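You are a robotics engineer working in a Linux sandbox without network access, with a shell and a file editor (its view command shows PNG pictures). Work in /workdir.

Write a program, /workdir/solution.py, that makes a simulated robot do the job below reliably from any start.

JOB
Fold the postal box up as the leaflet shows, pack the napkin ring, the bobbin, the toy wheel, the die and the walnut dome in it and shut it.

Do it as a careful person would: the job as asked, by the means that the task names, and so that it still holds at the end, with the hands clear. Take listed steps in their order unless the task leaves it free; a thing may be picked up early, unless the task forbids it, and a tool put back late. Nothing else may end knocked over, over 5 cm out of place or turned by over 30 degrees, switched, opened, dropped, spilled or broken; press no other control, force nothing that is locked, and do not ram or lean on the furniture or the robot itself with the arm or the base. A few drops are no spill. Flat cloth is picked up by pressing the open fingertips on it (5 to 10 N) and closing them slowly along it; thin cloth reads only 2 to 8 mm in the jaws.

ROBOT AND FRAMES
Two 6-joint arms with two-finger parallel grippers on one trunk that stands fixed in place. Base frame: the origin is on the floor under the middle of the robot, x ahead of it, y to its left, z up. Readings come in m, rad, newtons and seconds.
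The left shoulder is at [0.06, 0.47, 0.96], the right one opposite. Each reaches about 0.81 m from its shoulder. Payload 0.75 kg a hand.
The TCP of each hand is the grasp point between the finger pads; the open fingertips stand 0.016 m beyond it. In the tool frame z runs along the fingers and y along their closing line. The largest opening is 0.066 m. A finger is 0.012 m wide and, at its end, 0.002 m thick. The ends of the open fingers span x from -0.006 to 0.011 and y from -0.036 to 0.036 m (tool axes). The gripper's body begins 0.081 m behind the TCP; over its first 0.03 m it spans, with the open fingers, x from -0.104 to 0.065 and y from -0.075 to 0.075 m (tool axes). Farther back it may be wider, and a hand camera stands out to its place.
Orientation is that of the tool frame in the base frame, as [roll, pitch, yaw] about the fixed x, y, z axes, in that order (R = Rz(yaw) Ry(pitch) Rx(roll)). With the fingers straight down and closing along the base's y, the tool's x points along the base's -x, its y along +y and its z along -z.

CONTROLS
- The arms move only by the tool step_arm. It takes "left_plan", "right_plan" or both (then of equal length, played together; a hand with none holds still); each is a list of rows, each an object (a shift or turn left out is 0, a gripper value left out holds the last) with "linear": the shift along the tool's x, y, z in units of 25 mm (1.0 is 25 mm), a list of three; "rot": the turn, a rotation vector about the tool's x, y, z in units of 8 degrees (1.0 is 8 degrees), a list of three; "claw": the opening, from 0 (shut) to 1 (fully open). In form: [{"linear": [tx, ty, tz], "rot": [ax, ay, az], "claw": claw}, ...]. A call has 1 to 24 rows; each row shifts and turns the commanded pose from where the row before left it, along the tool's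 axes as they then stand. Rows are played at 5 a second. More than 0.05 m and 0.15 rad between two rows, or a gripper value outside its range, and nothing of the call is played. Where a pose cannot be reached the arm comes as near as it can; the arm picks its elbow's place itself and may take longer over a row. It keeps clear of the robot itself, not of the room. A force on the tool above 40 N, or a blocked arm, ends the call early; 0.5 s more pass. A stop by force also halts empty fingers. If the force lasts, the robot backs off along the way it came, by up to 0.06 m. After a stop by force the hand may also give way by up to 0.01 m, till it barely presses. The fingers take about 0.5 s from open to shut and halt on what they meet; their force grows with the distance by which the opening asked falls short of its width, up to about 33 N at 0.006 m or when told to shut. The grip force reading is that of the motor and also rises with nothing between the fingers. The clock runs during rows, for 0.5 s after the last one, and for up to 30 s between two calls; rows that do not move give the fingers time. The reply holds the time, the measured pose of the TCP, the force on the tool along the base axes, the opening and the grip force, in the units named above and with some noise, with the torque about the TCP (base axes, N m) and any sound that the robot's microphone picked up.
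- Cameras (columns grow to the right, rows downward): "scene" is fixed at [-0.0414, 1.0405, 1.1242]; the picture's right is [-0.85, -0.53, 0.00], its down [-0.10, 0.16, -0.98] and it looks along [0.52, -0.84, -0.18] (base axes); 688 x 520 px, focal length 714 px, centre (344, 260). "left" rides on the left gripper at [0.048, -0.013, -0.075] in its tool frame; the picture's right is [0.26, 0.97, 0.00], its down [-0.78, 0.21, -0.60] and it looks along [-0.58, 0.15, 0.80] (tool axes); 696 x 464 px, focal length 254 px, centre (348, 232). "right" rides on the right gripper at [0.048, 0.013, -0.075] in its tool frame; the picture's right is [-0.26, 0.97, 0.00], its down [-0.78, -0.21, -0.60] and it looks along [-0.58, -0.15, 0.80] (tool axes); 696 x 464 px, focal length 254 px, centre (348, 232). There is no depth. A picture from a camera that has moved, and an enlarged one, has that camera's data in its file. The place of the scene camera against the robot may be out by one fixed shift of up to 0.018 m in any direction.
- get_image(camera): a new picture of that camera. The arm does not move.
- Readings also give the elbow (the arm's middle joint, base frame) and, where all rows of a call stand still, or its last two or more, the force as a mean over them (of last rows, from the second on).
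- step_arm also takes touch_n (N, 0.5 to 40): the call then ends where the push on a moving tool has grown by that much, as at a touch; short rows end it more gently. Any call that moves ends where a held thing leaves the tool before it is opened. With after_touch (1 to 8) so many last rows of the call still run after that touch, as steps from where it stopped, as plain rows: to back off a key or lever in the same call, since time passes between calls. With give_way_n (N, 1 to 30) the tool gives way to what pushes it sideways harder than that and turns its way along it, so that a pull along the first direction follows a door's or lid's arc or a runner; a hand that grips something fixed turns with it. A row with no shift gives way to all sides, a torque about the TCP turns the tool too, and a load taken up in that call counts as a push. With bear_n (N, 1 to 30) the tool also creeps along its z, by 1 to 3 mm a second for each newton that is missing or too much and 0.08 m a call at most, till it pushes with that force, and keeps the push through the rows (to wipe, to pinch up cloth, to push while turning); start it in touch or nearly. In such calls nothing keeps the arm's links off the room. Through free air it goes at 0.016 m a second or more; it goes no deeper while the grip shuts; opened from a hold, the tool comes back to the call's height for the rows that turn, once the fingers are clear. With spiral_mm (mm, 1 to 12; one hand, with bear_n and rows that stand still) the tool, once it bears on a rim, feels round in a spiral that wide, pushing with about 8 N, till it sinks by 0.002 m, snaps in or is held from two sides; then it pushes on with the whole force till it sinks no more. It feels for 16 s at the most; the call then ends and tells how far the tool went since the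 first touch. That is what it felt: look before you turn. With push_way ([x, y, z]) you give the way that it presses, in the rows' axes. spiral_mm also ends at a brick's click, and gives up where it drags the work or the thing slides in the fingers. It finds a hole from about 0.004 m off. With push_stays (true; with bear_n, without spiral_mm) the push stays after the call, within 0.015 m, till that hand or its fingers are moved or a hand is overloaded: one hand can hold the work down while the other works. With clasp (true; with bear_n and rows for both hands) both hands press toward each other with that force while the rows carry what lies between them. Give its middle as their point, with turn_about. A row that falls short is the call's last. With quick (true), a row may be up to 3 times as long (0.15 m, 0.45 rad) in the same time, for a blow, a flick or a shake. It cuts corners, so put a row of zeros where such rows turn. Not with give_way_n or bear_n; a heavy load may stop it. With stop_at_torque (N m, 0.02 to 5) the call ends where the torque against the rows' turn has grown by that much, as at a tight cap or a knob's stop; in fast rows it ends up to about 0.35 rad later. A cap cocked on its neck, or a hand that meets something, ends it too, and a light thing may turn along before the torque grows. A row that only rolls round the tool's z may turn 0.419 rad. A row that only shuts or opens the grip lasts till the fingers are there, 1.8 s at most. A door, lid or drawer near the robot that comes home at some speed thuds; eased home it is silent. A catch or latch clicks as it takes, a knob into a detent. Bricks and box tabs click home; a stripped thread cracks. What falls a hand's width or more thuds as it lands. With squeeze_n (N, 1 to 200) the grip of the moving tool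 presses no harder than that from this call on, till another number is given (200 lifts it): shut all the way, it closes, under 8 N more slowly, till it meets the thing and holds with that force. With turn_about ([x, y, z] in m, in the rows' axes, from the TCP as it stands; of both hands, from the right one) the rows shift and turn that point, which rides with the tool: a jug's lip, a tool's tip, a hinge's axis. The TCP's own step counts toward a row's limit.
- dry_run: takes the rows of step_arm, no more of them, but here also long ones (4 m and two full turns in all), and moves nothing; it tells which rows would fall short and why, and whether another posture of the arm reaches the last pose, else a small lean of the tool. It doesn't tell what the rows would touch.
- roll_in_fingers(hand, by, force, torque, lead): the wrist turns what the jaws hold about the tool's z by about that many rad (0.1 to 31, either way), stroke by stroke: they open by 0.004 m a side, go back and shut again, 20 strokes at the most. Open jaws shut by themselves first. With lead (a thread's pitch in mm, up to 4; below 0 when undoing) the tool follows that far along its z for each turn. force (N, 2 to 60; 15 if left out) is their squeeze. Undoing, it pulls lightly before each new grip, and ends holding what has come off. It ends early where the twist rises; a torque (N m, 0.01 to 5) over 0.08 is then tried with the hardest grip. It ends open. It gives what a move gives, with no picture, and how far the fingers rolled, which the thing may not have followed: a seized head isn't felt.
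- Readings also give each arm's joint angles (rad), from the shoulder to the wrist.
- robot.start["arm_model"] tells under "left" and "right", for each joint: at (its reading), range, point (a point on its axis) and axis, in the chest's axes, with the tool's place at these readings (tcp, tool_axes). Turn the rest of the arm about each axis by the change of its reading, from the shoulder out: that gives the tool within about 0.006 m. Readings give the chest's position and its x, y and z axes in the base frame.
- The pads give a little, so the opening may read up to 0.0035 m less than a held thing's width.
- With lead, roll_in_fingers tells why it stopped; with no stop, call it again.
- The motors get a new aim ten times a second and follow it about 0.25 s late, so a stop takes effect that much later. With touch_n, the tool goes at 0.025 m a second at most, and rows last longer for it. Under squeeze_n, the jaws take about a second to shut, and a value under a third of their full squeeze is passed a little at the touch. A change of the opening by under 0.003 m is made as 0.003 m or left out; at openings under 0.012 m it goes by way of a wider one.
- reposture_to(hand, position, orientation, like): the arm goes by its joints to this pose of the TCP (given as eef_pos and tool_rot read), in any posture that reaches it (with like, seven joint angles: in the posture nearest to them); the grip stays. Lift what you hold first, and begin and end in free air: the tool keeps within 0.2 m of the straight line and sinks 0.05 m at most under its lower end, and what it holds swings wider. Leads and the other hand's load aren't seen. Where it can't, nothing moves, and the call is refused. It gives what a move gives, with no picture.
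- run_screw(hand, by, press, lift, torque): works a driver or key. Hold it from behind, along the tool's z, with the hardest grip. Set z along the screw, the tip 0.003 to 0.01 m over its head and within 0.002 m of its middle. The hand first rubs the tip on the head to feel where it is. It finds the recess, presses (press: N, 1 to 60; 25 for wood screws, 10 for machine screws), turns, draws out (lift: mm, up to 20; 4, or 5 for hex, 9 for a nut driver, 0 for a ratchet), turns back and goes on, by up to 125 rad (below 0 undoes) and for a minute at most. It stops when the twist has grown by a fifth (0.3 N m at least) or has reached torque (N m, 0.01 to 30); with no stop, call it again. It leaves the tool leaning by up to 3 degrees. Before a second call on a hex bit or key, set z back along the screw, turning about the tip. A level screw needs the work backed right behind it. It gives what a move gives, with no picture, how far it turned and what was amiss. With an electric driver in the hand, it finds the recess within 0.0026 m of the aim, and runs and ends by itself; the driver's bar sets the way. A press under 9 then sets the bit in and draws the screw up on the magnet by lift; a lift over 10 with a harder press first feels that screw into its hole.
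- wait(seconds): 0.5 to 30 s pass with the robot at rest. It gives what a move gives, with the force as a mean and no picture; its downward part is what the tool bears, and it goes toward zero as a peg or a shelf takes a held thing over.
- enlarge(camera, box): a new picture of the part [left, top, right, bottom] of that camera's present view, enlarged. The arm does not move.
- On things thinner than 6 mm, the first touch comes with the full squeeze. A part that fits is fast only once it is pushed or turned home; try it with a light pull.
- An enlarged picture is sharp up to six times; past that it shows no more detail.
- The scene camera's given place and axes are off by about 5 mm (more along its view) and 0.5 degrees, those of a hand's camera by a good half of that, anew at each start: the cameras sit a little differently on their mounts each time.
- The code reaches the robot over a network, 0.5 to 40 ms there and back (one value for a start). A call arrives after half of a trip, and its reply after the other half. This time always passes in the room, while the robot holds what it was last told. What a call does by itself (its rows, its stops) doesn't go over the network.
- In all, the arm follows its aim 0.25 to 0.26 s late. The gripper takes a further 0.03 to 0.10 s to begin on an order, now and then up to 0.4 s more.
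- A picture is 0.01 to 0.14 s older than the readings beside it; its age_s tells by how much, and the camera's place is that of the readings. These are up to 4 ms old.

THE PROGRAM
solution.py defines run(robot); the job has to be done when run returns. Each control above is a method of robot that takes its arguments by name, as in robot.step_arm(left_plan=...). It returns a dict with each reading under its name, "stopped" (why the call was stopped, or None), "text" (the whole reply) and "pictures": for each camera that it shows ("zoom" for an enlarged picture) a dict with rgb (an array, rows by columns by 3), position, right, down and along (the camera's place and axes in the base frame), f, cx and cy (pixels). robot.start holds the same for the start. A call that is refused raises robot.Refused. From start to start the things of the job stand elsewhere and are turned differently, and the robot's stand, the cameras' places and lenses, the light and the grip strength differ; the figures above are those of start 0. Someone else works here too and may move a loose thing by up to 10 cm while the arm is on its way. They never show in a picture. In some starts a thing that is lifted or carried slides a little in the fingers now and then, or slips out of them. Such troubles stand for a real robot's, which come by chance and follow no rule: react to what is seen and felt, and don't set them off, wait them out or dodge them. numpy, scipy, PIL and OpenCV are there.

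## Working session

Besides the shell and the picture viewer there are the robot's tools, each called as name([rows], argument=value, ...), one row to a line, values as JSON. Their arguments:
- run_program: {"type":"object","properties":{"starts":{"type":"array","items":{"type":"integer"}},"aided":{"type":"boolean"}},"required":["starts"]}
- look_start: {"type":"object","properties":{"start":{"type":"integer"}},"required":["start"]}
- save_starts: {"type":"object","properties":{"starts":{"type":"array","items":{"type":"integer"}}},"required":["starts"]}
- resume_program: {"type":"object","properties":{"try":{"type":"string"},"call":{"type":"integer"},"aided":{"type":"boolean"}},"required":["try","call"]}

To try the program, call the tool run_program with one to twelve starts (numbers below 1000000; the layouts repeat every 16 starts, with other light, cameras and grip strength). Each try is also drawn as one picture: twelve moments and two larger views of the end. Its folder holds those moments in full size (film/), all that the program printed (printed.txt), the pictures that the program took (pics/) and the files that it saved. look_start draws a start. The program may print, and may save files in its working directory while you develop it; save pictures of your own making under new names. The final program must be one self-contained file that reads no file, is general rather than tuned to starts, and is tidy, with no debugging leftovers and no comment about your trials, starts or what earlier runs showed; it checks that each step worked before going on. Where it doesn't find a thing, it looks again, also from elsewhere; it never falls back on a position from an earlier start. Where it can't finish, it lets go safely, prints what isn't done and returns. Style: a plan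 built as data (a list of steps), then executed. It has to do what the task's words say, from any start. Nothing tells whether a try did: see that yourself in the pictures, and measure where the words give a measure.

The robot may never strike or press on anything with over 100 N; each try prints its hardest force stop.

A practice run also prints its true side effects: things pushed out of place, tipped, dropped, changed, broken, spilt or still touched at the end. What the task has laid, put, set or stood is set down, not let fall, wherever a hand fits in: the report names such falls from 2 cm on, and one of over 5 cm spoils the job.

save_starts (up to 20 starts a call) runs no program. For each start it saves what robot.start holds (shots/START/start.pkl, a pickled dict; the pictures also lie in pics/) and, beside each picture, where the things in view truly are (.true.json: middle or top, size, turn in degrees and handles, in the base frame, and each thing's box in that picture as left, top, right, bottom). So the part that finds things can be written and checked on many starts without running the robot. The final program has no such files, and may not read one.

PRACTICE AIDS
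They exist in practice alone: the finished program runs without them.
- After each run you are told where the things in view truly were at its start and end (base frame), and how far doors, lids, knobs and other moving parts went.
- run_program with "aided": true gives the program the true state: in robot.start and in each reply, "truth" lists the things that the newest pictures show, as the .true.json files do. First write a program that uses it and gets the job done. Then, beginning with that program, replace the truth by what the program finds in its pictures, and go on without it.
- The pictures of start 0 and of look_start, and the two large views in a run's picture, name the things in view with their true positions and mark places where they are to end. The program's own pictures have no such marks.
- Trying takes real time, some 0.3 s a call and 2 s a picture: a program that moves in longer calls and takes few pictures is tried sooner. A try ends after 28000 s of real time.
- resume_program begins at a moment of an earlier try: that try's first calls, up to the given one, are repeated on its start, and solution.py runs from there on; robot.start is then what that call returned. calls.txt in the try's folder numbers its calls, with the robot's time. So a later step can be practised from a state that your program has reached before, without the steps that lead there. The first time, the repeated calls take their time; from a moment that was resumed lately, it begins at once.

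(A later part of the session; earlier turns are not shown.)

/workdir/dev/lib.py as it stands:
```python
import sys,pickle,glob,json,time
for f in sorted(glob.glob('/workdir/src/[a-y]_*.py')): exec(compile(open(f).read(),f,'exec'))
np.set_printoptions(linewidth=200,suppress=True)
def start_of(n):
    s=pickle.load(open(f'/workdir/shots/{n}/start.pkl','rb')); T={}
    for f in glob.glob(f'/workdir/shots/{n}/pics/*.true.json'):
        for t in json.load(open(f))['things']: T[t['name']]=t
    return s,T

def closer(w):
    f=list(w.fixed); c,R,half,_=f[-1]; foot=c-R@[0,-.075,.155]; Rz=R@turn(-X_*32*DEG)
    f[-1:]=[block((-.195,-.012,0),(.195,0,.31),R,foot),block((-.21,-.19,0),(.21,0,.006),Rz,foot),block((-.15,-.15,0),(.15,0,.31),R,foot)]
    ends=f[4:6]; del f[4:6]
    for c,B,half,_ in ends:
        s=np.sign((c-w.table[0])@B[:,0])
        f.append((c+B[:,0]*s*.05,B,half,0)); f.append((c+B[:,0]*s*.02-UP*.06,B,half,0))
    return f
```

```bash
cd /workdir; for r in runs/117_* runs/116_* runs/115_*; do echo -n "$(basename $r) "; grep -E "^ *[0-9]+ (clear):" $r/out.txt | cut -c1-150 | sed 's/sq.*//' | tr -s ' ' | head -1; echo; done | grep clear; ls runs/117_start52/film runs/117_start52/p08* ; sed -n 1,95p src/b_card.py
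```

```text
117_start42  917 clear: l tips [86.1 2.2 65.5] [20.5 2. 59.9] lag [-0.6 -2. 2.7] F [2. 7. 0.] w 65.8/66.0 
117_start43  904 clear: l tips [85.2 1.4 66.7] [19.6 1.2 60.9] lag [ 0.3 -1.2 2.4] F [4. 8. 2.] w 65.9/66.0 
117_start51  1008 clear: l tips [84.5 0.5 65.2] [18.7 0.8 59.6] lag [ 1.1 -0.6 3. ] F [1. 7. 1.] w 66.0/66.0 
117_start52  870 clear: l tips [81.9 0.5 72.3] [16.1 0.1 67. ] lag [ 3.6 -0.5 -4.2] F [1. 8. 4.] w 66.0/66.0 
117_start53  1001 clear: l tips [85.9 1.8 66.9] [20.2 1.6 61.2] lag [-0.4 -1.6 2.2] F [4. 8. 2.] w 65.9/66.0 
117_start54  817 clear: l tips [85.4 0.9 65.9] [19.6 0.8 60.1] lag [ 0.3 -0.7 2.4] F [1. 6. 1.] w 66.1/66.0 
117_start57  928 clear: l tips [85.5 1.9 65.5] [19.9 2.1 59.7] lag [-0.1 -1.9 3.6] F [2. 7. 1.] w 65.9/66.0 
117_start58  904 clear: l tips [86.1 1.4 65.3] [20.3 1.4 59.5] lag [-0.4 -1.4 3. ] F [2. 8. 1.] w 66.0/66.0 
117_start59  944 clear: l tips [84.8 0.6 67.3] [19.6 0.5 61.6] lag [ 0.5 -0.5 1. ] F [3. 8. 0.] w 65.5/66.0 
117_start60  940 clear: l tips [85.7 2.3 64.6] [20. 2.5 58.8] lag [-0.1 -2.3 3.7] F [2. 6. 1.] w 66.0/66.0 
117_start61  982 clear: l tips [85.2 0.1 66.9] [19.5 0.4 61.3] lag [ 0.4 -0.2 1.3] F [4. 5. 1.] w 65.9/66.0 
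117_start63  1005 clear: l tips [83.5 -0.8 71.7] [17.8 -1. 66.3] lag [ 2.1 0.8 -4.4] F [2. 9. 3.] w 66.0/66.0 
116_start36  919 clear: l tips [86.7 1.5 65.2] [21.1 1.3 59.4] lag [-1.1 -1.3 3.1] F [1. 9. 0.] w 65.9/66.0 
116_start41  876 clear: l tips [84.3 1.8 67.1] [18.5 1.9 61.6] lag [ 1.3 -1.8 1.1] F [ 3. 10. 2.] w 66.0/66.0 
116_start44  938 clear: l tips [83.6 2.2 65.6] [18. 2. 60.] lag [ 1.9 -2. 2.6] F [2. 8. 1.] w 65.8/66.0 
116_start45  1005 clear: l tips [86.2 2.1 65. ] [20.3 2. 59.3] lag [-0.5 -1.9 3.3] F [ 2. 7. -1.] w 66.1/66.0 
116_start47  990 clear: l tips [86.9 1.1 66. ] [21.5 1.1 60.3] lag [-1.5 -1. 2.3] F [2. 9. 2.] w 65.7/66.0 
116_start49  920 clear: l tips [86.6 1.8 66.3] [21. 1.8 60.5] lag [-1. -1.7 2. ] F [1. 7. 1.] w 65.9/66.0 
116_start50  959 clear: l tips [85.2 1. 66. ] [19.6 0.9 60.3] lag [ 0.3 -0.8 2.3] F [3. 8. 2.] w 65.8/66.0 
116_start55  1021 clear: l tips [85.5 0.5 66.2] [20.1 0.8 60.3] lag [-0. -0.7 2.2] F [2. 9. 1.] w 65.7/66.0 
116_start62  1107 clear: l tips [20.1 1.8 62.4] [85.3 2. 68. ] lag [-0.1 -1.8 1. ] F [5. 7. 3.] w 65.5/66.0 
115_start29  962 clear: l tips [85.2 1.7 67.2] [19.4 1.6 61.5] lag [ 0.3 -1.5 1.8] F [-1. 1. 3.] w 66.1/66.0 
115_start31  1023 clear: l tips [85.2 1.2 64.5] [19.4 1.3 58.8] lag [ 0.6 -1.1 2.9] F [ 2. 10. 1.] w 66.1/66.0 
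115_start34  903 clear: l tips [85.2 2.4 60.1] [19.5 2.3 54.5] lag [ 0.4 -2.2 8.1] F [-1. -3. -2.] w 66.0/66.0 
115_start35  907 clear: l tips [86.5 1.8 64.7] [21. 1.7 59. ] lag [-1. -1.5 3.6] F [ 2. 10. 1.] w 65.7/66.0 
115_start37  955 clear: l tips [86.6 3.4 65.6] [20.8 3.6 59.6] lag [-1. -3.4 3.6] F [1. 9. 2.] w 66.0/66.0 
115_start38  938 clear: l tips [19. 1.3 60. ] [84.7 1.2 65.7] lag [ 1. -1.3 1.7] F [4. 8. 2.] w 65.9/66.0 
115_start39  955 clear: l tips [84.6 1.5 68.7] [18.9 1.5 63.3] lag [ 0.9 -1.4 -0.6] F [3. 8. 0.] w 65.9/66.0 
115_start40  1008 clear: l tips [86.4 4.3 63.6] [20.6 4.5 57.8] lag [-0.7 -4.2 4.8] F [2. 8. 0.] w 66.0/66.0 
115_start46  960 clear: l tips [85.7 0.7 67.5] [20. 0.8 61.7] lag [-0.1 -0.7 0.8] F [6. 6. 1.] w 65.9/66.0 
115_start48  971 clear: l tips [87.2 2.7 66.3] [21.4 2.3 60.7] lag [-1.6 -2.4 1.9] F [6. 5. 1.] w 66.0/66.0 
runs/117_start52/p0805.png
runs/117_start52/p0810.png
runs/117_start52/p0815.png
runs/117_start52/p0821.png
runs/117_start52/p0826.png
runs/117_start52/p0831.png
runs/117_start52/p0835.png
runs/117_start52/p0849.png
runs/117_start52/p0881.png
runs/117_start52/p0883.png
runs/117_start52/p0885.png
runs/117_start52/p0887.png
runs/117_start52/p0889.png
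runs/117_start52/p0891.png

runs/117_start52/film:
00_0s.png
01_36s.png
02_121s.png
03_190s.png
04_271s.png
05_421s.png
06_582s.png
07_885s.png
08_1036s.png
09_1213s.png
10_1499s.png
11_1700s.png


# ---------------------------------------------------------------- the blank
# Box frame: origin in the middle of the base, x towards the front wall, y towards the right side.

def make_panels():
    panels = {}

    def add(name, parent, hinge, out, outline):
        out, poly = np.array([*out, 0.0]), np.array(outline, float) * MM
        panels[name] = dict(parent=parent, at=np.array([*hinge, 0]) * MM, out=out, axis=cross(out, UP), poly=poly,
                            slab=np.array([(*corner, z) for corner in poly for z in (-HALF, HALF)]))

    def both(half):
        return half + [(u, -v) for u, v in half[::-1]]

    def one(half, s):
        return [(u, s * v) for u, v in half]

    add("base", None, (0, 0), (1, 0), both([(86.7, 81.5), (-86.6, 81.5)]))
    for s, side in ((1, "right"), (-1, "left")):
        add(f"{side} side", "base", (0, s * 81.5), (0, s),
            one([(83, 81.5), (83, 124.5), (-83, 124.5), (-83, 81.5)], s))
        add(f"{side} front ear", f"{side} side", (83.2, s * 103.5), (1, 0),
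            one([(83, 84.7), (138.4, 84.7), (138.4, 112.1), (118, 122.4), (83, 122.4)], s))
        add(f"{side} back ear", f"{side} side", (-83.2, s * 103.5), (-1, 0),
            one([(-83, 84.7), (-132.3, 84.7), (-132.3, 112.4), (-112.7, 122.5), (-83, 122.5)], s))
    add("front wall", "base", (86.7, 0), (1, 0), both([(86.7, 81.5), (92, 82.7), (129.5, 82.7)]))
    add("wall top", "front wall", (129.5, 0), (1, 0), both([(129.5, 78.8), (136.5, 78.7)]))
    add("inner wall", "wall top", (136.5, 0), (1, 0),
        both([(136.5, 78.6), (176.4, 75.8), (176.4, 62), (179.4, 60), (179.4, 29), (176.4, 27)]))
    add("back wall", "base", (-86.6, 0), (-1, 0), both([(-86.6, 81.6), (-129.7, 81.6)]))
    add("lid", "back wall", (-129.7, 0), (-1, 0), both([(-129.7, 77.5), (-292.4, 77.5)]))
    for s, side in ((1, "right"), (-1, "left")):
        add(f"{side} lid wing", "lid", (-211, s * 77), (0, s),
            one([(-134.6, 77.5), (-136.1, 84.2), (-140.7, 91.2), (-148, 97.6), (-158.1, 104.6), (-173, 112),
                 (-270.9, 112), (-285.1, 77.5)], s))
    add("lid flap", "lid", (-292.4, 0), (-1, 0), both([(-292.4, 72.7), (-326.4, 59.9)]))
    return panels


PANELS = make_panels()
NAMES = list(PANELS)


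def carried_by(name):
    """Indices of the panels that move when this one turns."""
    out = [NAMES.index(name)]
    for other, panel in PANELS.items():
        if panel["parent"] == name:
            out += carried_by(other)
    return out


def make_edge_points(step=3.5 * MM):
    """Points on the panels' outlines in the flat blank, with their outward normals and panel indices."""
    rows = []
    for k, panel in enumerate(PANELS.values()):
        poly, ahead = panel["poly"], np.roll(panel["poly"], -1, 0)
        sense = np.sign((poly[:, 0] * ahead[:, 1] - poly[:, 1] * ahead[:, 0]).sum())
        for a, b in zip(poly, ahead):
            length = np.linalg.norm(b - a)
            t, n = (b - a) / length, round((length - 2 * MM) / step)
            for j in range(n):
                u, v = a + t * (MM + (length - 2 * MM) * (j + 0.5) / n)
                rows.append((u, v, 0, t[1] * sense, -t[0] * sense, 0, k))
    rows = np.array(rows)
    return rows[:, :3], rows[:, 3:6], rows[:, 6].astype(int)


CARRIED = {name: carried_by(name) for name in NAMES}
EDGE_AT, EDGE_OUT, EDGE_PANEL = make_edge_points()


def panel_frames(angles):
    """For each panel, the (R, t) that takes a point of the flat blank to the box frame."""
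    frames = {"base": (np.eye(3), np.zeros(3))}
    for name, panel in list(PANELS.items())[1:]:
        R0, t0 = frames[panel["parent"]]
        R = turn(panel["axis"] * angles.get(name, 0.0))
        frames[name] = (R0 @ R, t0 + R0 @ (panel["at"] - R @ panel["at"]))
    return frames


def crease(name, angles):
    """A panel's crease in the box frame: middle, direction of the unfolded panel, its inner normal, axis."""
    panel = PANELS[name]
    R, t = panel_frames(angles)[panel["parent"]]
    return R @ panel["at"] + t, R @ panel["out"], R[:, 2], R @ panel["axis"]


def edge_points(angles, which=slice(None)):
    """Points on the panels' outlines in the box frame, with the outlines' outward normals and the panels' normals."""
    Rs, ts = (np.array(part)[EDGE_PANEL[which]] for part in zip(*panel_frames(angles).values()))
    return np.einsum("nij,nj->ni", Rs, EDGE_AT[which]) + ts, np.einsum("nij,nj->ni", Rs, EDGE_OUT[which]), Rs[:, :, 2]
```

```bash
cd /workdir; cat src/d_arm.py
```

```text
# ---------------------------------------------------------------- the arms

JOINTS = [0, 1, 3, 4, 5, 6]     # the six real joints among the seven readings
STIFFNESS = np.array([140, 265, 250, 55, 170, 24])              # N m / rad
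DRAG = np.array([2, 20, 6, 2.5, 3.5, 2.5]) * 1e-3               # lag of a joint that moves on, rad
PRESSED_DRAG = np.array([2, 10, 5, 3, 5, 3]) * 1e-3             # the same while a press takes the arm's weight
PRESSED_BIAS = np.array([0, 16, -6, 0, 0, 0]) * 1e-3
SLACK = np.array([1.2, 5, 6, 3.5, 4, 4]) * 1e-3                 # how much the lag differs from place to place
OPEN = 0.066                    # largest opening
TIP = np.array([2.75, 0, 16]) * MM                              # between the fingertips, tool frame


def shoulder(hand):
    return np.array([0.06, 0.47 if hand == "left" else -0.47, 0.96])


def forward(hand, q):
    """TCP, tool axes and Jacobian at these joint angles."""
    s = -1 if hand == "left" else 1
    p, R, points, spin = shoulder(hand), np.eye(3), [], []
    links = ((0, 0, 0), (0.06, 0, 0.3), (0, 0, 0.3), (0, 0, 0), (0, 0, 0), (0, 0, 0.2))
    for angle, axis, link in zip(q, (s * UP, Y_, Y_, s * UP, Y_, s * UP), links):
        points.append(p)
        spin.append(R @ axis)
        R = R @ turn(axis * angle)
        p = p + R @ link
    return p, R, np.vstack([np.cross(spin, p - np.array(points)).T, np.array(spin).T])


def inverse(hand, p, R):
    """Joint angles (elbow up, wrist bent down) for tool poses; NaN where they are out of reach."""
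    s = -1 if hand == "left" else 1
    w = p - 0.2 * R[..., 2] - shoulder(hand)
    r = np.hypot(w[..., 0], w[..., 1])
    far, upper, bend = np.hypot(r, w[..., 2]), np.hypot(0.06, 0.3), np.arctan2(0.06, 0.3)
    with np.errstate(invalid="ignore"):
        lift = np.arctan2(r, w[..., 2]) - np.arccos((upper ** 2 + far ** 2 - 0.09) / (2 * upper * far)) - bend
        elbow = np.pi - np.arccos((upper ** 2 + 0.09 - far ** 2) / (0.6 * upper)) + bend
    waist = np.arctan2(w[..., 1], w[..., 0])
    cw, sw, ce, se = np.cos(waist), np.sin(waist), np.cos(lift + elbow), np.sin(lift + elbow)
    forearm = np.stack([np.stack(row, -1) for row in (
        (cw * ce, sw * ce, -se), (-sw, cw, 0 * cw), (cw * se, sw * se, ce))], -2)
    M = forearm @ R
    return np.stack([s * waist, lift, elbow, s * np.arctan2(M[..., 1, 2], M[..., 0, 2]),
                     np.arccos(np.clip(M[..., 2, 2], -1, 1)), s * np.arctan2(M[..., 2, 1], -M[..., 2, 0])], -1)


def sag(q):
    """The lag that the arm's own weight causes."""
    return np.array([0, -8 - 22 * np.sin(q[1] + 0.2), -5, 0, 0, 0]) * 1e-3


def force_of(J, lag):
    """The force that a lag of the three big joints stands for."""
    return np.linalg.solve(J[:3, :3].T, (STIFFNESS * lag)[:3])


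class Arm:
    """One arm: its readings, its calibration, and moves that allow for its joints' friction."""

    def __init__(self, robot, hand, errors):
        self.robot, self.hand = robot, hand
        self.errors = errors    # joint offsets, tool shift, base shift, and what is left over near here
        self.clicked = False
        self.read(robot.start)
        self.doubt = np.diag(np.r_[np.zeros(6), SLACK ** 2])    # covariance of the command's shift and turn, and the bias
        self.guess_command(sag(self.q) / 2)
        self.goal = self.q.copy()
        self.opening = OPEN
        self.sense = np.zeros(6)                                # the way that each joint last moved
        self.bias = np.zeros(6)                                 # lag that is left in free air near here
        self.trim = np.zeros(6)                                 # lag that is left under a press
        self.boost = 0.0                                        # force that a press has fallen short by
        self.lead = np.zeros(6)                                 # how far the last aim lay beyond the goal
        self.travel = 0.0
        self.eased = 0                                          # how often a pinning press was too hard and was eased
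        self.mount = nominal_mount(hand)
        self.load = None                                        # the name and the width of what it carries, and its way
        self.other = None                                       # the other arm
        self.view = None                                        # a view with the open fingers in it

    def read(self, reply):
        h = self.hand
        R = Rotation.from_euler("xyz", reply[h + "_tool_rot"]).as_matrix()
        self.q = inverse(h, np.array(reply[h + "_eef_pos"]), R)
        joints = np.array(reply[h + "_joint angles"])[JOINTS]
        if not np.abs(self.q - joints).max() < 0.02:
            self.q = joints
        self.force = np.array(reply.get(h + "_mean force", reply[h + "_force"]))
        self.torque = np.array(reply[h + "_wrist_torque"])
        self.width = reply[h + "_grip_width"]
        self.squeeze = reply[h + "_finger_force"]
        self.clicked |= bool(re.search("heard:.*click", reply["text"]))

    def guess_command(self, lead):
        """Rows count from the robot's commanded pose, which is not told. It lies about so far beyond the joints."""
        self.command = forward(self.hand, self.q + lead)[:2]
        self.doubt[:6] = self.doubt[:, :6] = 0
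        self.doubt[:6, :6] = np.diag([4 * MM] * 3 + [0.015] * 3) ** 2

    def forget(self, share):
        """The bias holds less well, the farther the arm goes."""
        keep = np.r_[np.ones(6), np.full(6, np.exp(-share))]
        self.bias = self.bias * keep[6:]
        self.doubt = self.doubt * np.outer(keep, keep) + np.diag(np.r_[SLACK, SLACK] ** 2 * (1 - keep ** 2))

    def pose(self, q=None):
        """Best estimate of the true TCP and tool axes."""
        e = self.errors
        p, R, _ = forward(self.hand, (self.q if q is None else q) + e[:6])
        return p + R @ e[6:9] + e[9:12] + e[12:15], turn(e[15:18]) @ R

    def tip(self, finger=0):
        """Where a fingertip (1 or -1 along the tool's y), or the point between them, is."""
        p, R = self.pose()
        return p + R @ (TIP + Y_ * finger * self.width / 2)

    def joints_for(self, p, R):
        e = self.errors
        R = turn(-e[15:18]) @ R
        return inverse(self.hand, p - R @ e[6:9] - e[9:12] - e[12:15], R) - e[:6]

    def rows(self, q, opening, force=0.0, finger=0, shove=np.zeros(3)):
        """Rows that lead on to these joint angles, with what friction and a press on a fingertip ask for."""
        change = q - self.goal
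        self.sense = np.clip(self.sense + change / 0.002, -1, 1)
        self.travel += np.abs(change).max()
        self.forget(np.abs(change).max())
        self.goal = q
        _, R, J = forward(self.hand, q)
        lever = R @ (TIP + Y_ * finger * self.width / 2)
        aim = q + sag(q) + self.bias + self.trim + DRAG * self.sense
        if force:
            load = -J.T @ np.r_[UP, cross(lever, UP)] / STIFFNESS
            aim += min(force / 14, 1) * PRESSED_BIAS + (PRESSED_DRAG - DRAG) * self.sense
            aim += load * force + load * (self.boost + force_of(J, self.trim)[2]) * [1, 1, 1, 0, 0, 0]
        aim += J.T @ np.r_[shove, cross(lever, shove)] / STIFFNESS
        self.lead = aim - q
        return self.rows_to(*forward(self.hand, aim)[:2], opening)

    def rows_to(self, p, R, opening):
        (p0, R0), rows = self.command, []
        shift, spin = p - p0, turn_of(R0.T @ R)
        n = int(max(np.linalg.norm(shift) / 0.049, np.linalg.norm(spin) / 0.145)) + 1
        for k in range(n):
            rows.append({"linear": (R0.T @ shift / n / 0.025).tolist(), "rot": (spin / n / (8 * DEG)).tolist()})
            if opening != self.opening:
                rows[-1]["claw"] = float(np.clip((self.opening + (opening - self.opening) * (k + 1) / n) / OPEN, 0, 1))
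            R0 = R0 @ turn(spin / n)
        self.command, self.opening = (p, R), opening
        return rows

    def send(self, rows, **options):
        """Play rows and give the row that they were stopped in, if any. A stop leaves both arms without their aims."""
        reply, other = self.robot.step_arm(**{self.hand + "_plan": rows}, **options), self.other
        self.read(reply)
        other.read(reply)
        stopped, aim = reply["stopped"], other.command
        if stopped:
            self.goal, self.opening = self.q.copy(), self.width
            for arm in (self, other):
                arm.guess_command(sag(arm.q) / 2)
        elif any("out of reach" in key for key in reply):       # the aim has been cut short too
            short = np.linalg.norm(self.pose(self.goal)[0] - self.pose()[0])
            self.goal = self.q.copy()
            self.guess_command(self.lead)
            if short > 0.03:
                raise Stopped(f"the {self.hand} arm could not go on")
        if self.load and (self.width < self.load[1] - 5 * MM or "left the tool" in (stopped or "")):
            name, self.load = self.load[0], None
            raise Failed(f"the {name} slipped out")
        if not stopped:
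            return None
        if "left the tool" not in stopped:
            if f"({other.hand} hand)" not in stopped or other.eased > 2:
                other.goal = other.q.copy()
                raise Stopped(f"a move of the {self.hand} arm was {stopped}")
            other.eased, aim = other.eased + 1, raised(aim, 3 * MM)
        other.send(other.rows_to(*aim, other.opening))
        row = re.search(r"row (\d+)", stopped)
        return int(row[1]) if row else len(rows)

    def play(self, path, **options):
        """Go through a list of aims. Card that leaves the fingers is no reason to stay stopped."""
        path = list(path)
        while path:
            rows, ends = [], []
            while len(ends) < len(path) and len(rows) < 19:
                rows += self.rows(*path[len(ends)])
                ends.append(len(rows))
            row = self.send(rows, **options)
            del path[:len(ends) if row is None else np.searchsorted(ends, row)]

    def line(self, poses, opening, step, spin):
        """Joint angles and openings along straight lines through poses, each (p, R) or (p, R, opening)."""
        (p0, R0), o0, path = self.pose(self.goal), self.opening, []
        for p, R, *given in poses:
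            o = given[0] if given else o0 if opening is None else opening
            w = turn_of(R0.T @ R)
            n = int(max(np.linalg.norm(p - p0) / step, np.linalg.norm(w) / spin)) + 1
            for t in np.arange(1, n + 1) / n:
                q = self.joints_for(p0 + (p - p0) * t, R0 @ turn(w * t))
                if np.isnan(q).any():
                    raise Failed(f"out of the {self.hand} arm's reach")
                path.append((q, o if t == 1 else o0 + (o - o0) * t))
            p0, R0, o0 = p, R, o
        return path

    def learn(self, start):
        """After a move in free air, share the miss out between the bias and the command that is on record."""
        if np.linalg.norm(self.pose(self.goal)[0] - self.pose()[0]) > 0.028:
            self.goal = self.q.copy()
            self.guess_command(self.lead)
            raise Failed(f"the {self.hand} arm fell short")
        (p, _, J), centre, lever = forward(self.hand, self.q), shoulder(self.hand), np.eye(6)
        lever[:3, 3:] = -skew(p - centre)
        H = np.c_[-np.linalg.lstsq(J, lever, rcond=0.01)[0], np.eye(6)]
        moved = (np.abs(self.q - start) > 0.004) & (np.abs(self.sense) == 1)
        noise = np.array([1.5, 3, 3, 2.5, 2.5, 2.5]) * np.where(moved, 1e-3, 2e-3)
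        gain = self.doubt @ H.T @ np.linalg.inv(H @ self.doubt @ H.T + np.diag(noise ** 2))
        shift, spin, bias = np.split(gain @ np.clip(self.goal - self.q, -0.03, 0.03), [3, 6])
        self.command = centre + shift + turn(spin) @ (self.command[0] - centre), turn(spin) @ self.command[1]
        self.doubt = self.doubt - gain @ H @ self.doubt + np.diag([0.1 * MM] * 3 + [3e-4] * 3 + [0] * 6) ** 2
        self.bias = self.bias + bias
        self.forget(0.1)

    def move(self, poses, opening=None, step=6 * MM, spin=3 * DEG, rest=1, free=False, **options):
        """Go along straight lines through true tool poses."""
        start, path = self.q, self.line(poses, opening, step, spin)
        self.trim, self.boost = np.zeros(6), 0.0
        self.play(path + path[-1:] * rest, **options)
        if free:
            self.learn(start)

    def press(self, poses, force, finger=0, opening=None, step=6 * MM, spin=3 * DEG, shove=np.zeros(3), **options):
        """Go through poses while a fingertip bears down; what is amiss is made up for in the next call."""
        if not self.trim.any():
            self.sense[1:3] = 0
        qs, openings = zip(*self.line(poses, opening, step, spin))
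        if openings[-1] != self.opening:                        # the fingers answer a row sooner than the arm
            qs, openings = qs + qs[-1:], (self.opening,) + openings
        self.play([(q, o, force, finger, shove) for q, o in zip(qs, openings)], **options)
        self.adapt(force)

    def trace(self, poses, finger, shove, most=14.0, **options):
        """Go through poses against a load on a fingertip; what the arm is off by is made up for in the next call."""
        path = [(self.joints_for(p, R), opening, 0, finger, shove) for p, R, opening in poses]
        if np.isnan([step[0] for step in path]).any():
            raise Failed(f"out of the {self.hand} arm's reach")
        self.play(path + path[-1:], **options)
        self.trim = self.trim + 0.5 * (self.goal - self.q)
        self.trim *= min(1, most / np.linalg.norm(force_of(forward(self.hand, self.q)[2], self.trim)))

    def insist(self, pose, finger, shove, within=2 * MM, tries=3):
        """Keep at a pose till the fingertip is there."""
        for _ in range(tries):
            if np.linalg.norm(pose[0] + pose[1] @ (TIP + Y_ * finger * self.width / 2) - self.tip(finger)) < within:
                break
            self.trace([pose], finger, shove)

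    def bear(self, pose, force, finger=0, shares=(0.5, 0.85, 1)):
        """Build up a press at one pose. What the resting joints' friction holds back comes once they move."""
        for share in shares:
            self.press([pose], force * share, finger)
            self.boost = min(self.boost, 3)
            if self.force[2] > force - 2:
                break

    def adapt(self, force):
        J, miss = forward(self.hand, self.q)[2], self.goal - self.q
        miss -= np.linalg.lstsq(J, np.eye(6)[2] * (J[2] @ miss), rcond=0.01)[0]
        self.trim = np.clip(self.trim + 0.6 * miss, -0.06, 0.06)
        self.boost = np.clip(self.boost + 0.6 * (force - self.force[2]), -14, 14)

    def swing(self, postures, opening=None):
        """A move by the joints, in free air."""
        corners = np.array([self.goal, *np.atleast_2d(postures)])
        if np.isnan(corners).any():
            raise Failed(f"out of the {self.hand} arm's reach")
        start, self.trim = self.q, np.zeros(6)
        way = np.r_[0, np.cumsum((np.abs(np.diff(corners, axis=0)) * [1, 1, 1, 0.6, 0.6, 0.6]).max(1) + 1e-9)]
        n = int(way[-1] / 0.07) + 2
        at = way[-1] * (1 - np.cos(np.pi * np.r_[1:n + 1, n] / n)) / 2
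        opening = self.opening if opening is None else opening
        self.play([(np.array([np.interp(s, way, joint) for joint in corners.T]), opening) for s in at])
        self.learn(start)

    def settle(self, p, R, within=0.8 * MM, tries=3):
        """Come to rest at a pose in free air."""
        for _ in range(tries):
            self.move([(p, R)], free=True)
            now, axes_now = self.pose()
            if np.linalg.norm(now - p) < within and np.linalg.norm(turn_of(axes_now @ R.T)) < 0.7 * DEG:
                break

    def grip(self, opening, **options):
        for _ in range(2):
            if self.send([{"linear": [0, 0, 0], "claw": opening / OPEN}, {"linear": [0, 0, 0]}], **options) is None:
                break
        self.opening = opening
```

```bash
cd /workdir; sed -n '845,884p' runs/117_start52/calls.txt | cut -c1-140; ls runs/117_start63/film; sed -n '990,1016p' runs/117_start63/calls.txt | cut -c1-100; grep " T " runs/117_start52/out.txt | tail -12 | cut -c1-400
```

```text
845 1616.2 s step_arm
846 1618.6 s step_arm
847 1620.5 s step_arm
848 1623.7 s step_arm
849 1623.7 s get_image
850 1625.4 s step_arm
851 1628.1 s step_arm
852 1630.4 s step_arm
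853 1635.2 s step_arm
854 1636.9 s step_arm
855 1638.1 s step_arm
856 1639.4 s step_arm
857 1640.1 s step_arm
858 1641.5 s step_arm
859 1642.6 s step_arm
860 1643.7 s step_arm
861 1644.7 s step_arm
862 1645.7 s step_arm
863 1646.7 s step_arm
864 1647.6 s step_arm
865 1648.9 s step_arm
866 1649.9 s step_arm
867 1650.8 s step_arm
868 1651.7 s step_arm
869 1652.7 s step_arm
870 1654.4 s step_arm
871 1655.7 s step_arm
872 1656.9 s step_arm
873 1657.8 s step_arm
874 1658.7 s step_arm
875 1659.7 s step_arm
876 1661.8 s step_arm
877 1665.8 s step_arm
878 1669.3 s step_arm
879 1671.0 s step_arm
880 1675.4 s step_arm
881 1675.5 s get_image
882 1678.0 s step_arm
883 1678.0 s get_image
884 1680.5 s step_arm
00_0s.png
01_48s.png
02_120s.png
03_198s.png
04_325s.png
05_451s.png
06_688s.png
07_900s.png
08_1109s.png
09_1366s.png
10_1600s.png
11_1922s.png
990 1860.1 s step_arm
991 1860.8 s step_arm
992 1861.5 s step_arm
993 1862.9 s step_arm
994 1864.0 s step_arm
995 1865.1 s step_arm
996 1866.0 s step_arm
997 1866.9 s step_arm
998 1867.8 s step_arm
999 1868.8 s step_arm
1000 1870.1 s step_arm
1001 1871.0 s step_arm
1002 1871.9 s step_arm
1003 1872.8 s step_arm
1004 1873.7 s step_arm
1005 1875.5 s step_arm
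1006 1876.8 s step_arm
1007 1877.9 s step_arm
1008 1878.8 s step_arm
1009 1879.7 s step_arm
1010 1880.6 s step_arm
1011 1882.8 s step_arm
1012 1886.7 s step_arm
1013 1890.2 s step_arm
1014 1891.9 s step_arm
1015 1896.7 s step_arm
1016 1897.6 s step_arm
   T 758 {bobbin: (0.411, -0.046, 0.816, 0)}
   T 763 {bobbin: (0.409, -0.044, 0.759, 0)}
   T 782 {toy wheel: (0.632, -0.154, 0.75, 0)}
   T 789 {toy wheel: (0.365, -0.057, 0.812, 1)}
   T 794 {toy wheel: (0.364, -0.058, 0.753, 0)}
   T 805 {die: (0.459, -0.036, 0.813, 0)}
   T 810 {die: (0.458, -0.035, 0.758, 0)}
   T 821 {walnut dome: (0.4, -0.003, 0.812, 1)}
   T 826 {walnut dome: (0.4, -0.002, 0.757, 0)}
   T 849 {lid: 69, back wall: 91, left back ear: 90}
   T 881 {lid flap: 66, lid: 50, right back ear: 88, left lid wing: 96, back wall: 52, box: (0.416, -0.042, 58.0, 0), napkin ring: (0.424, -0.098, 0.757, 0), bobbin: (0.413, -0.042, 0.759, 0), toy wheel: (0.367, -0.056, 0.753, 0), die: (0.462, -0.033, 0.758, 0), walnut dome: (0.405, 0.0, 0.757, 0)}
   T 887 {left back ear: 88}
```

View /workdir/runs/117_start52/p0849.png

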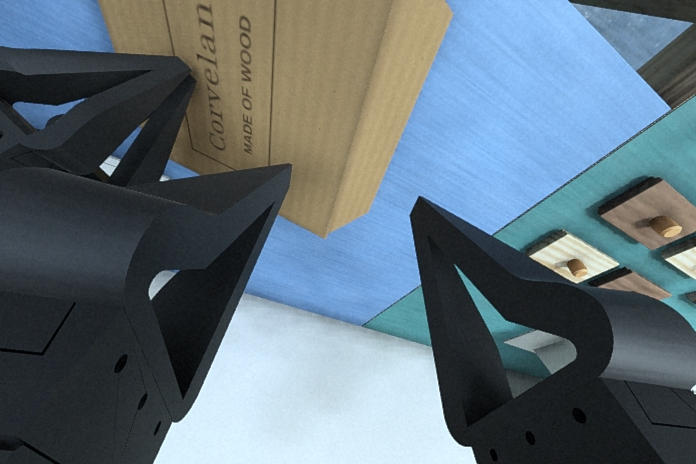

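View /workdir/runs/117_start52/p0881.png

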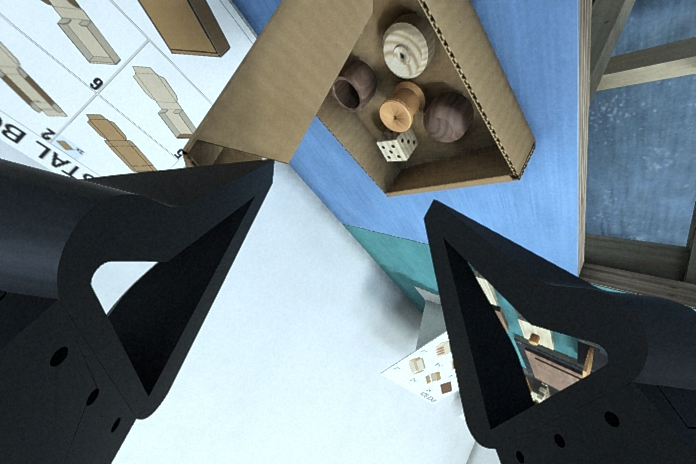

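```bash
cd /workdir; cat dev/lg.py; for a in "117_start52 864 876" "117_start63 999 1011" "117_start53 995 1007" "117_start58 898 910"; do set -- $a; echo $1; python dev/lg.py $1 $2 $3 l | cut -c1-170; done
```

```text
import sys,pickle,glob; sys.path.insert(0,'/workdir/dev')
from lib import *
L=pickle.load(open(glob.glob(f'/workdir/runs/{sys.argv[1]}*/log.pkl')[0],'rb')); a,b=map(int,sys.argv[2:4])
np.set_printoptions(linewidth=200,suppress=True)
for e in L:
    if a<=e['n']<=b and (len(sys.argv)<5 or e['h'][0]==sys.argv[4]):
        h=e['h']; q=np.array(e['r'][h+'_joint angles'])[JOINTS]
        print(e['n'],h[0],e['by'][:6],e['rows'],'q',q.round(2),'miss',((e['goal']-q)*1e3).round().astype(int),'aim-q',((e['aim']-q)*1e3).round().astype(int),'s',e['sense'].round().astype(int),'b',(e['bias']*1e3).round().astype(int)[:3],'F',np.round(e['r'][h+'_force']).astype(int))
117_start52
864 l trace 2 q [0.87 0.92 0.87 0.09 1.16 0.36] miss [-3 -7  6 -1  5  5] aim-q [ 19 -13  -6  14   5   3] s [ 1  1 -1 -1  1  1] b [0 1 0] F [7 1 3]
865 l trace 4 q [0.83 0.89 0.97 0.21 1.06 0.28] miss [-5  3 -7  3  5 -1] aim-q [ 11 -43  -6  22   3  -6] s [-1 -1  1  1 -1 -1] b [0 1 0] F [ 8 -2  0]
866 l trace 2 q [0.82 0.89 1.   0.26 1.04 0.24] miss [-4  2 -4 -3  4  4] aim-q [ 11 -41  -9  17   5  -1] s [-1 -1  1  1 -1 -1] b [0 1 0] F [ 7 -2  0]
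867 l trace 2 q [0.82 0.89 1.   0.27 1.04 0.24] miss [ -2   4  -6 -10   4   6] aim-q [ 17 -38 -10  11   3   4] s [-1 -1  1  1 -1 -1] b [0 1 0] F [ 4  2 -1]
868 l trace 2 q [0.82 0.89 1.   0.27 1.04 0.24] miss [ -2   4  -6 -10   4   6] aim-q [ 17 -35 -13   7   5   7] s [-1 -1  1  1 -1 -1] b [0 1 0] F [ 4  2 -1]
869 l trace 2 q [0.82 0.89 1.   0.27 1.04 0.24] miss [ -2   4  -6 -10   4   6] aim-q [ 20 -35 -12   7   4   9] s [-1 -1  1  1 -1 -1] b [0 1 0] F [ 6  2 -1]
870 l trace 6 q [ 0.92  0.97  0.79 -0.1   1.26  0.46] miss [ -5   9  -7   0   8 -12] aim-q [ -3   6 -15  -3  11  -9] s [ 1  1 -1 -1  1  1] b [0 1 0] F [-6  5  4]
871 l trace 4 q [ 0.93  0.97  0.78 -0.11  1.26  0.45] miss [-8 24  1 -5 -7  0] aim-q [-7 30  6 -9 -9  0] s [ 0  1  1 -1 -1  1] b [0 1 0] F [-5  4 18]
872 l trace 3 q [ 0.93  0.97  0.79 -0.11  1.25  0.45] miss [-8 29  2 -5 -2  6] aim-q [-9 37  9 -9 -6  7] s [ 0  1  1 -1 -1  1] b [0 1 0] F [-4  3 27]
873 l trace 2 q [ 0.93  0.97  0.79 -0.11  1.25  0.45] miss [-8 31  2 -5  1  6] aim-q [-9 40  9 -9 -2  9] s [ 0  1  1 -1 -1  1] b [0 1 0] F [-3  2 28]
874 l trace 2 q [ 0.93  0.97  0.79 -0.12  1.25  0.45] miss [-8 29  2 -3 -1  6] aim-q [-10  44   8  -7  -3  10] s [ 0  1  1 -1 -1  1] b [0 1 0] F [-10  10  23]
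875 l trace 2 q [ 0.93  0.97  0.79 -0.12  1.25  0.45] miss [-8 29  2 -3 -1  6] aim-q [-10  44   8  -8  -3  10] s [ 0  1  1 -1 -1  1] b [0 1 0] F [-9  9 22]
117_start63
999 l trace 2 q [0.84 1.   0.72 0.1  1.4  0.23] miss [ -6  -9  21  -6 -15  -1] aim-q [ 16 -17  17   9 -20   2] s [ 1  1 -1  0  1  1] b [ 0 -4  0] F [-1  9  3]
1000 l trace 4 q [0.8  0.97 0.83 0.2  1.29 0.16] miss [-6  1 -4 -1  7  2] aim-q [ 14 -49   6  19  -5   1] s [-1 -1  1  1 -1 -1] b [ 0 -4  0] F [10 -3  0]
1001 l trace 2 q [0.78 0.97 0.85 0.24 1.27 0.13] miss [-6  2  7  3 -4 -5] aim-q [ 11 -45  12  22 -10  -5] s [-1 -1  1  1 -1 -1] b [ 0 -4  0] F [ 7 -1  1]
1002 l trace 2 q [0.78 0.97 0.85 0.24 1.27 0.13] miss [-5  2  3 -2 -1 -2] aim-q [  8 -42   9  19  -8  -5] s [-1 -1  1  1 -1 -1] b [ 0 -4  0] F [6 0 0]
1003 l trace 2 q [0.78 0.97 0.85 0.24 1.27 0.13] miss [-3  2  1 -5  1  3] aim-q [  8 -41   8  14  -7  -1] s [-1 -1  1  1 -1 -1] b [ 0 -4  0] F [ 7 -2  1]
1004 l trace 2 q [0.78 0.97 0.86 0.25 1.26 0.12] miss [-1  2 -4 -9  8  9] aim-q [  8 -38   2   8   2   6] s [-1 -1  1  1 -1 -1] b [ 0 -4  0] F [ 8 -4  1]
1005 l trace 6 q [ 0.88  1.05  0.63 -0.08  1.47  0.31] miss [-3  2  9 -3 -5 -2] aim-q [-1 -5  0 -6 -1  2] s [ 1  1 -1 -1  1  1] b [ 0 -3  0] F [-6  7  3]
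1006 l trace 4 q [ 0.89  1.05  0.64 -0.1   1.46  0.3 ] miss [ -4  19  13  -6 -14   9] aim-q [ -4  21  21 -11 -18  10] s [ 0  1  1 -1 -1  1] b [ 0 -2  0] F [-1 -1 24]
1007 l trace 3 q [ 0.89  1.04  0.64 -0.1   1.46  0.3 ] miss [ -4  26  11  -6 -15  14] aim-q [ -6  39  25 -14 -26  20] s [ 0  1  1 -1 -1  1] b [ 0 -2  0] F [-4  4 30]
1008 l trace 2 q [ 0.89  1.04  0.64 -0.1   1.46  0.3 ] miss [ -4  26  11  -6 -15  14] aim-q [ -5  36  22 -12 -23  20] s [ 0  1  1 -1 -1  1] b [ 0 -2  0] F [-11  12  23]
1009 l trace 2 q [ 0.89  1.04  0.65 -0.1   1.45  0.3 ] miss [-4 27  7 -6 -9 14] aim-q [ -6  48  20 -14 -22  26] s [ 0  1  1 -1 -1  1] b [ 0 -2  0] F [-4  2 35]
1010 l trace 2 q [ 0.89  1.04  0.65 -0.1   1.45  0.3 ] miss [-4 27  7 -3 -9 14] aim-q [ -6  44  17 -10 -18  24] s [ 0  1  1 -1 -1  1] b [ 0 -2  0] F [-11  12  26]
117_start53
995 l trace 2 q [ 0.93  0.89  0.96 -0.1   0.94  0.42] miss [-2 -3  6 -3 -4 -1] aim-q [ 25 -11  -5  10 -11   2] s [ 1  1 -1 -1  1  1] b [ 0  0 -1] F [-2 12  2]
996 l trace 4 q [0.89 0.87 1.06 0.04 0.81 0.33] miss [ -2   2 -10   0  19   4] aim-q [ 19 -46  -8  16   5   1] s [-1 -1  1  1 -1 -1] b [ 0  0 -1] F [ 9 -2 -1]
997 l trace 2 q [0.88 0.87 1.06 0.08 0.8  0.3 ] miss [ -5   1   4  12  -2 -10] aim-q [ 15 -45   0  29  -6 -11] s [-1 -1  1  1 -1 -1] b [ 0  0 -1] F [ 7 -1 -1]
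998 l trace 2 q [0.87 0.87 1.06 0.1  0.8  0.28] miss [  1   1   4 -10  -2   9] aim-q [ 18 -44   1  13  -6   2] s [-1 -1  1  1 -1 -1] b [ 0  0 -1] F [5 2 0]
999 l trace 2 q [0.87 0.87 1.06 0.1  0.8  0.28] miss [  1   1   4 -12  -2  11] aim-q [ 19 -42   2   4  -7  10] s [-1 -1  1  1 -1 -1] b [ 0  0 -1] F [3 4 0]
1000 l trace 2 q [0.88 0.87 1.07 0.09 0.8  0.3 ] miss [-1  2  3  2  0 -6] aim-q [ 17 -39   2  11  -6   0] s [-1 -1  1  1 -1 -1] b [ 0  0 -1] F [ 6 -1  0]
1001 l trace 6 q [ 0.97  0.95  0.87 -0.3   1.05  0.51] miss [-1 -1 -4 -3  0 -2] aim-q [  1  -5 -13  -4   5   0] s [ 1  1 -1 -1  1  1] b [ 0  0 -1] F [-5  7  2]
1002 l trace 4 q [ 0.97  0.98  0.87 -0.32  1.05  0.52] miss [  0 -10   1  -2  -7   1] aim-q [ 1 -6  6 -3 -8  0] s [ 0  1  1 -1 -1  1] b [ 0  0 -1] F [ 0 -1  4]
1003 l trace 3 q [ 0.98  0.98  0.87 -0.33  1.04  0.52] miss [-2 -7  0  5 -1 -6] aim-q [-2 -6  2  2 -3 -7] s [ 0  1  1 -1 -1  1] b [ 0  0 -1] F [ 1 -2  2]
1004 l trace 2 q [ 0.97  0.98  0.88 -0.32  1.03  0.52] miss [ 0 -7 -4  0  6  1] aim-q [-1 -9 -3 -1  3 -3] s [ 0  1  1 -1 -1  1] b [ 0  0 -1] F [ 3 -3  5]
1005 l trace 2 q [ 0.97  0.98  0.88 -0.32  1.03  0.52] miss [ 0 -7 -4  0  8  1] aim-q [  0 -11  -7  -1   9  -2] s [ 0  1  1 -1 -1  1] b [ 0  0 -1] F [ 1 -1  5]
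1006 l trace 2 q [ 0.97  0.98  0.88 -0.32  1.04  0.51] miss [ 0 -7 -2 -2 -1  5] aim-q [  0 -13  -9  -3   4   3] s [ 0  1  1 -1 -1  1] b [ 0  0 -1] F [-2  2  2]
117_start58
898 l trace 2 q [0.84 0.91 0.89 0.05 1.14 0.24] miss [-3 -1  2 -3  2 -4] aim-q [19 -5 -4 12  0  0] s [ 1  1 -1 -1  0  1] b [ 0 -2  4] F [3 4 4]
899 l trace 4 q [0.79 0.91 0.95 0.17 1.07 0.14] miss [-2 -3  4 -2 -1  7] aim-q [ 15 -19   7  15  -3   4] s [-1  0  1  1 -1 -1] b [ 0 -1  4] F [3 3 2]
900 l trace 2 q [0.78 0.92 0.96 0.22 1.05 0.11] miss [-2 -7  6  0  1  6] aim-q [14 -9  9 15 -1  7] s [-1  1  1  1 -1 -1] b [ 0 -1  4] F [4 3 3]
901 l trace 2 q [0.78 0.92 0.96 0.22 1.04 0.11] miss [-2 -7  5 -2  3  6] aim-q [ 12 -11   9  13   2   9] s [-1  1  1  1 -1 -1] b [ 0 -1  4] F [4 3 4]
902 l trace 2 q [0.78 0.92 0.96 0.22 1.04 0.11] miss [-2 -7  5 -4  3  6] aim-q [ 12 -14  10  10   5  12] s [-1  1  1  1 -1 -1] b [ 0 -1  4] F [3 2 3]
903 l trace 2 q [0.78 0.92 0.96 0.22 1.05 0.11] miss [-1 -7  5 -4  1  4] aim-q [ 12 -17  11   7   4  13] s [-1  1  1  1 -1 -1] b [ 0 -1  4] F [2 3 2]
904 l trace 6 q [ 0.88  0.96  0.84 -0.16  1.2   0.32] miss [ 1 -2 -7  0  4 -1] aim-q [  3  -6 -13  -2   8   2] s [ 1  1 -1 -1  1  1] b [ 0 -1  2] F [-5  6  1]
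905 l trace 4 q [ 0.88  0.97  0.84 -0.18  1.18  0.34] miss [  1  -2 -10   0   3  -2] aim-q [ 2  0 -3 -1  2  0] s [ 0  1  1 -1 -1  1] b [ 0 -1  2] F [ 0 -1  4]
906 l trace 3 q [ 0.88  0.98  0.85 -0.18  1.17  0.34] miss [ 1 -3 -9  1  4 -1] aim-q [ 1  0 -4 -1  3  1] s [ 0  1  1 -1 -1  1] b [ 0 -1  2] F [0 0 4]
907 l trace 2 q [ 0.88  0.98  0.85 -0.18  1.17  0.34] miss [ 1 -7 -9  1  4 -3] aim-q [ 1 -4 -4 -1  3 -1] s [ 0  1  1 -1 -1  1] b [ 0 -1  2] F [-4  5  4]
908 l trace 2 q [ 0.88  0.99  0.84 -0.18  1.18  0.34] miss [  1 -10  -1   1  -3   1] aim-q [ 1 -9 -1  0 -2  2] s [ 0  1  1 -1 -1  1] b [ 0 -1  2] F [-6  6  3]
909 l trace 2 q [ 0.88  0.99  0.84 -0.18  1.18  0.34] miss [  1 -10   1   1  -3   1] aim-q [  1 -13  -1   2  -3   2] s [ 0  1  1 -1 -1  1] b [ 0 -1  2] F [-4  7  2]
```

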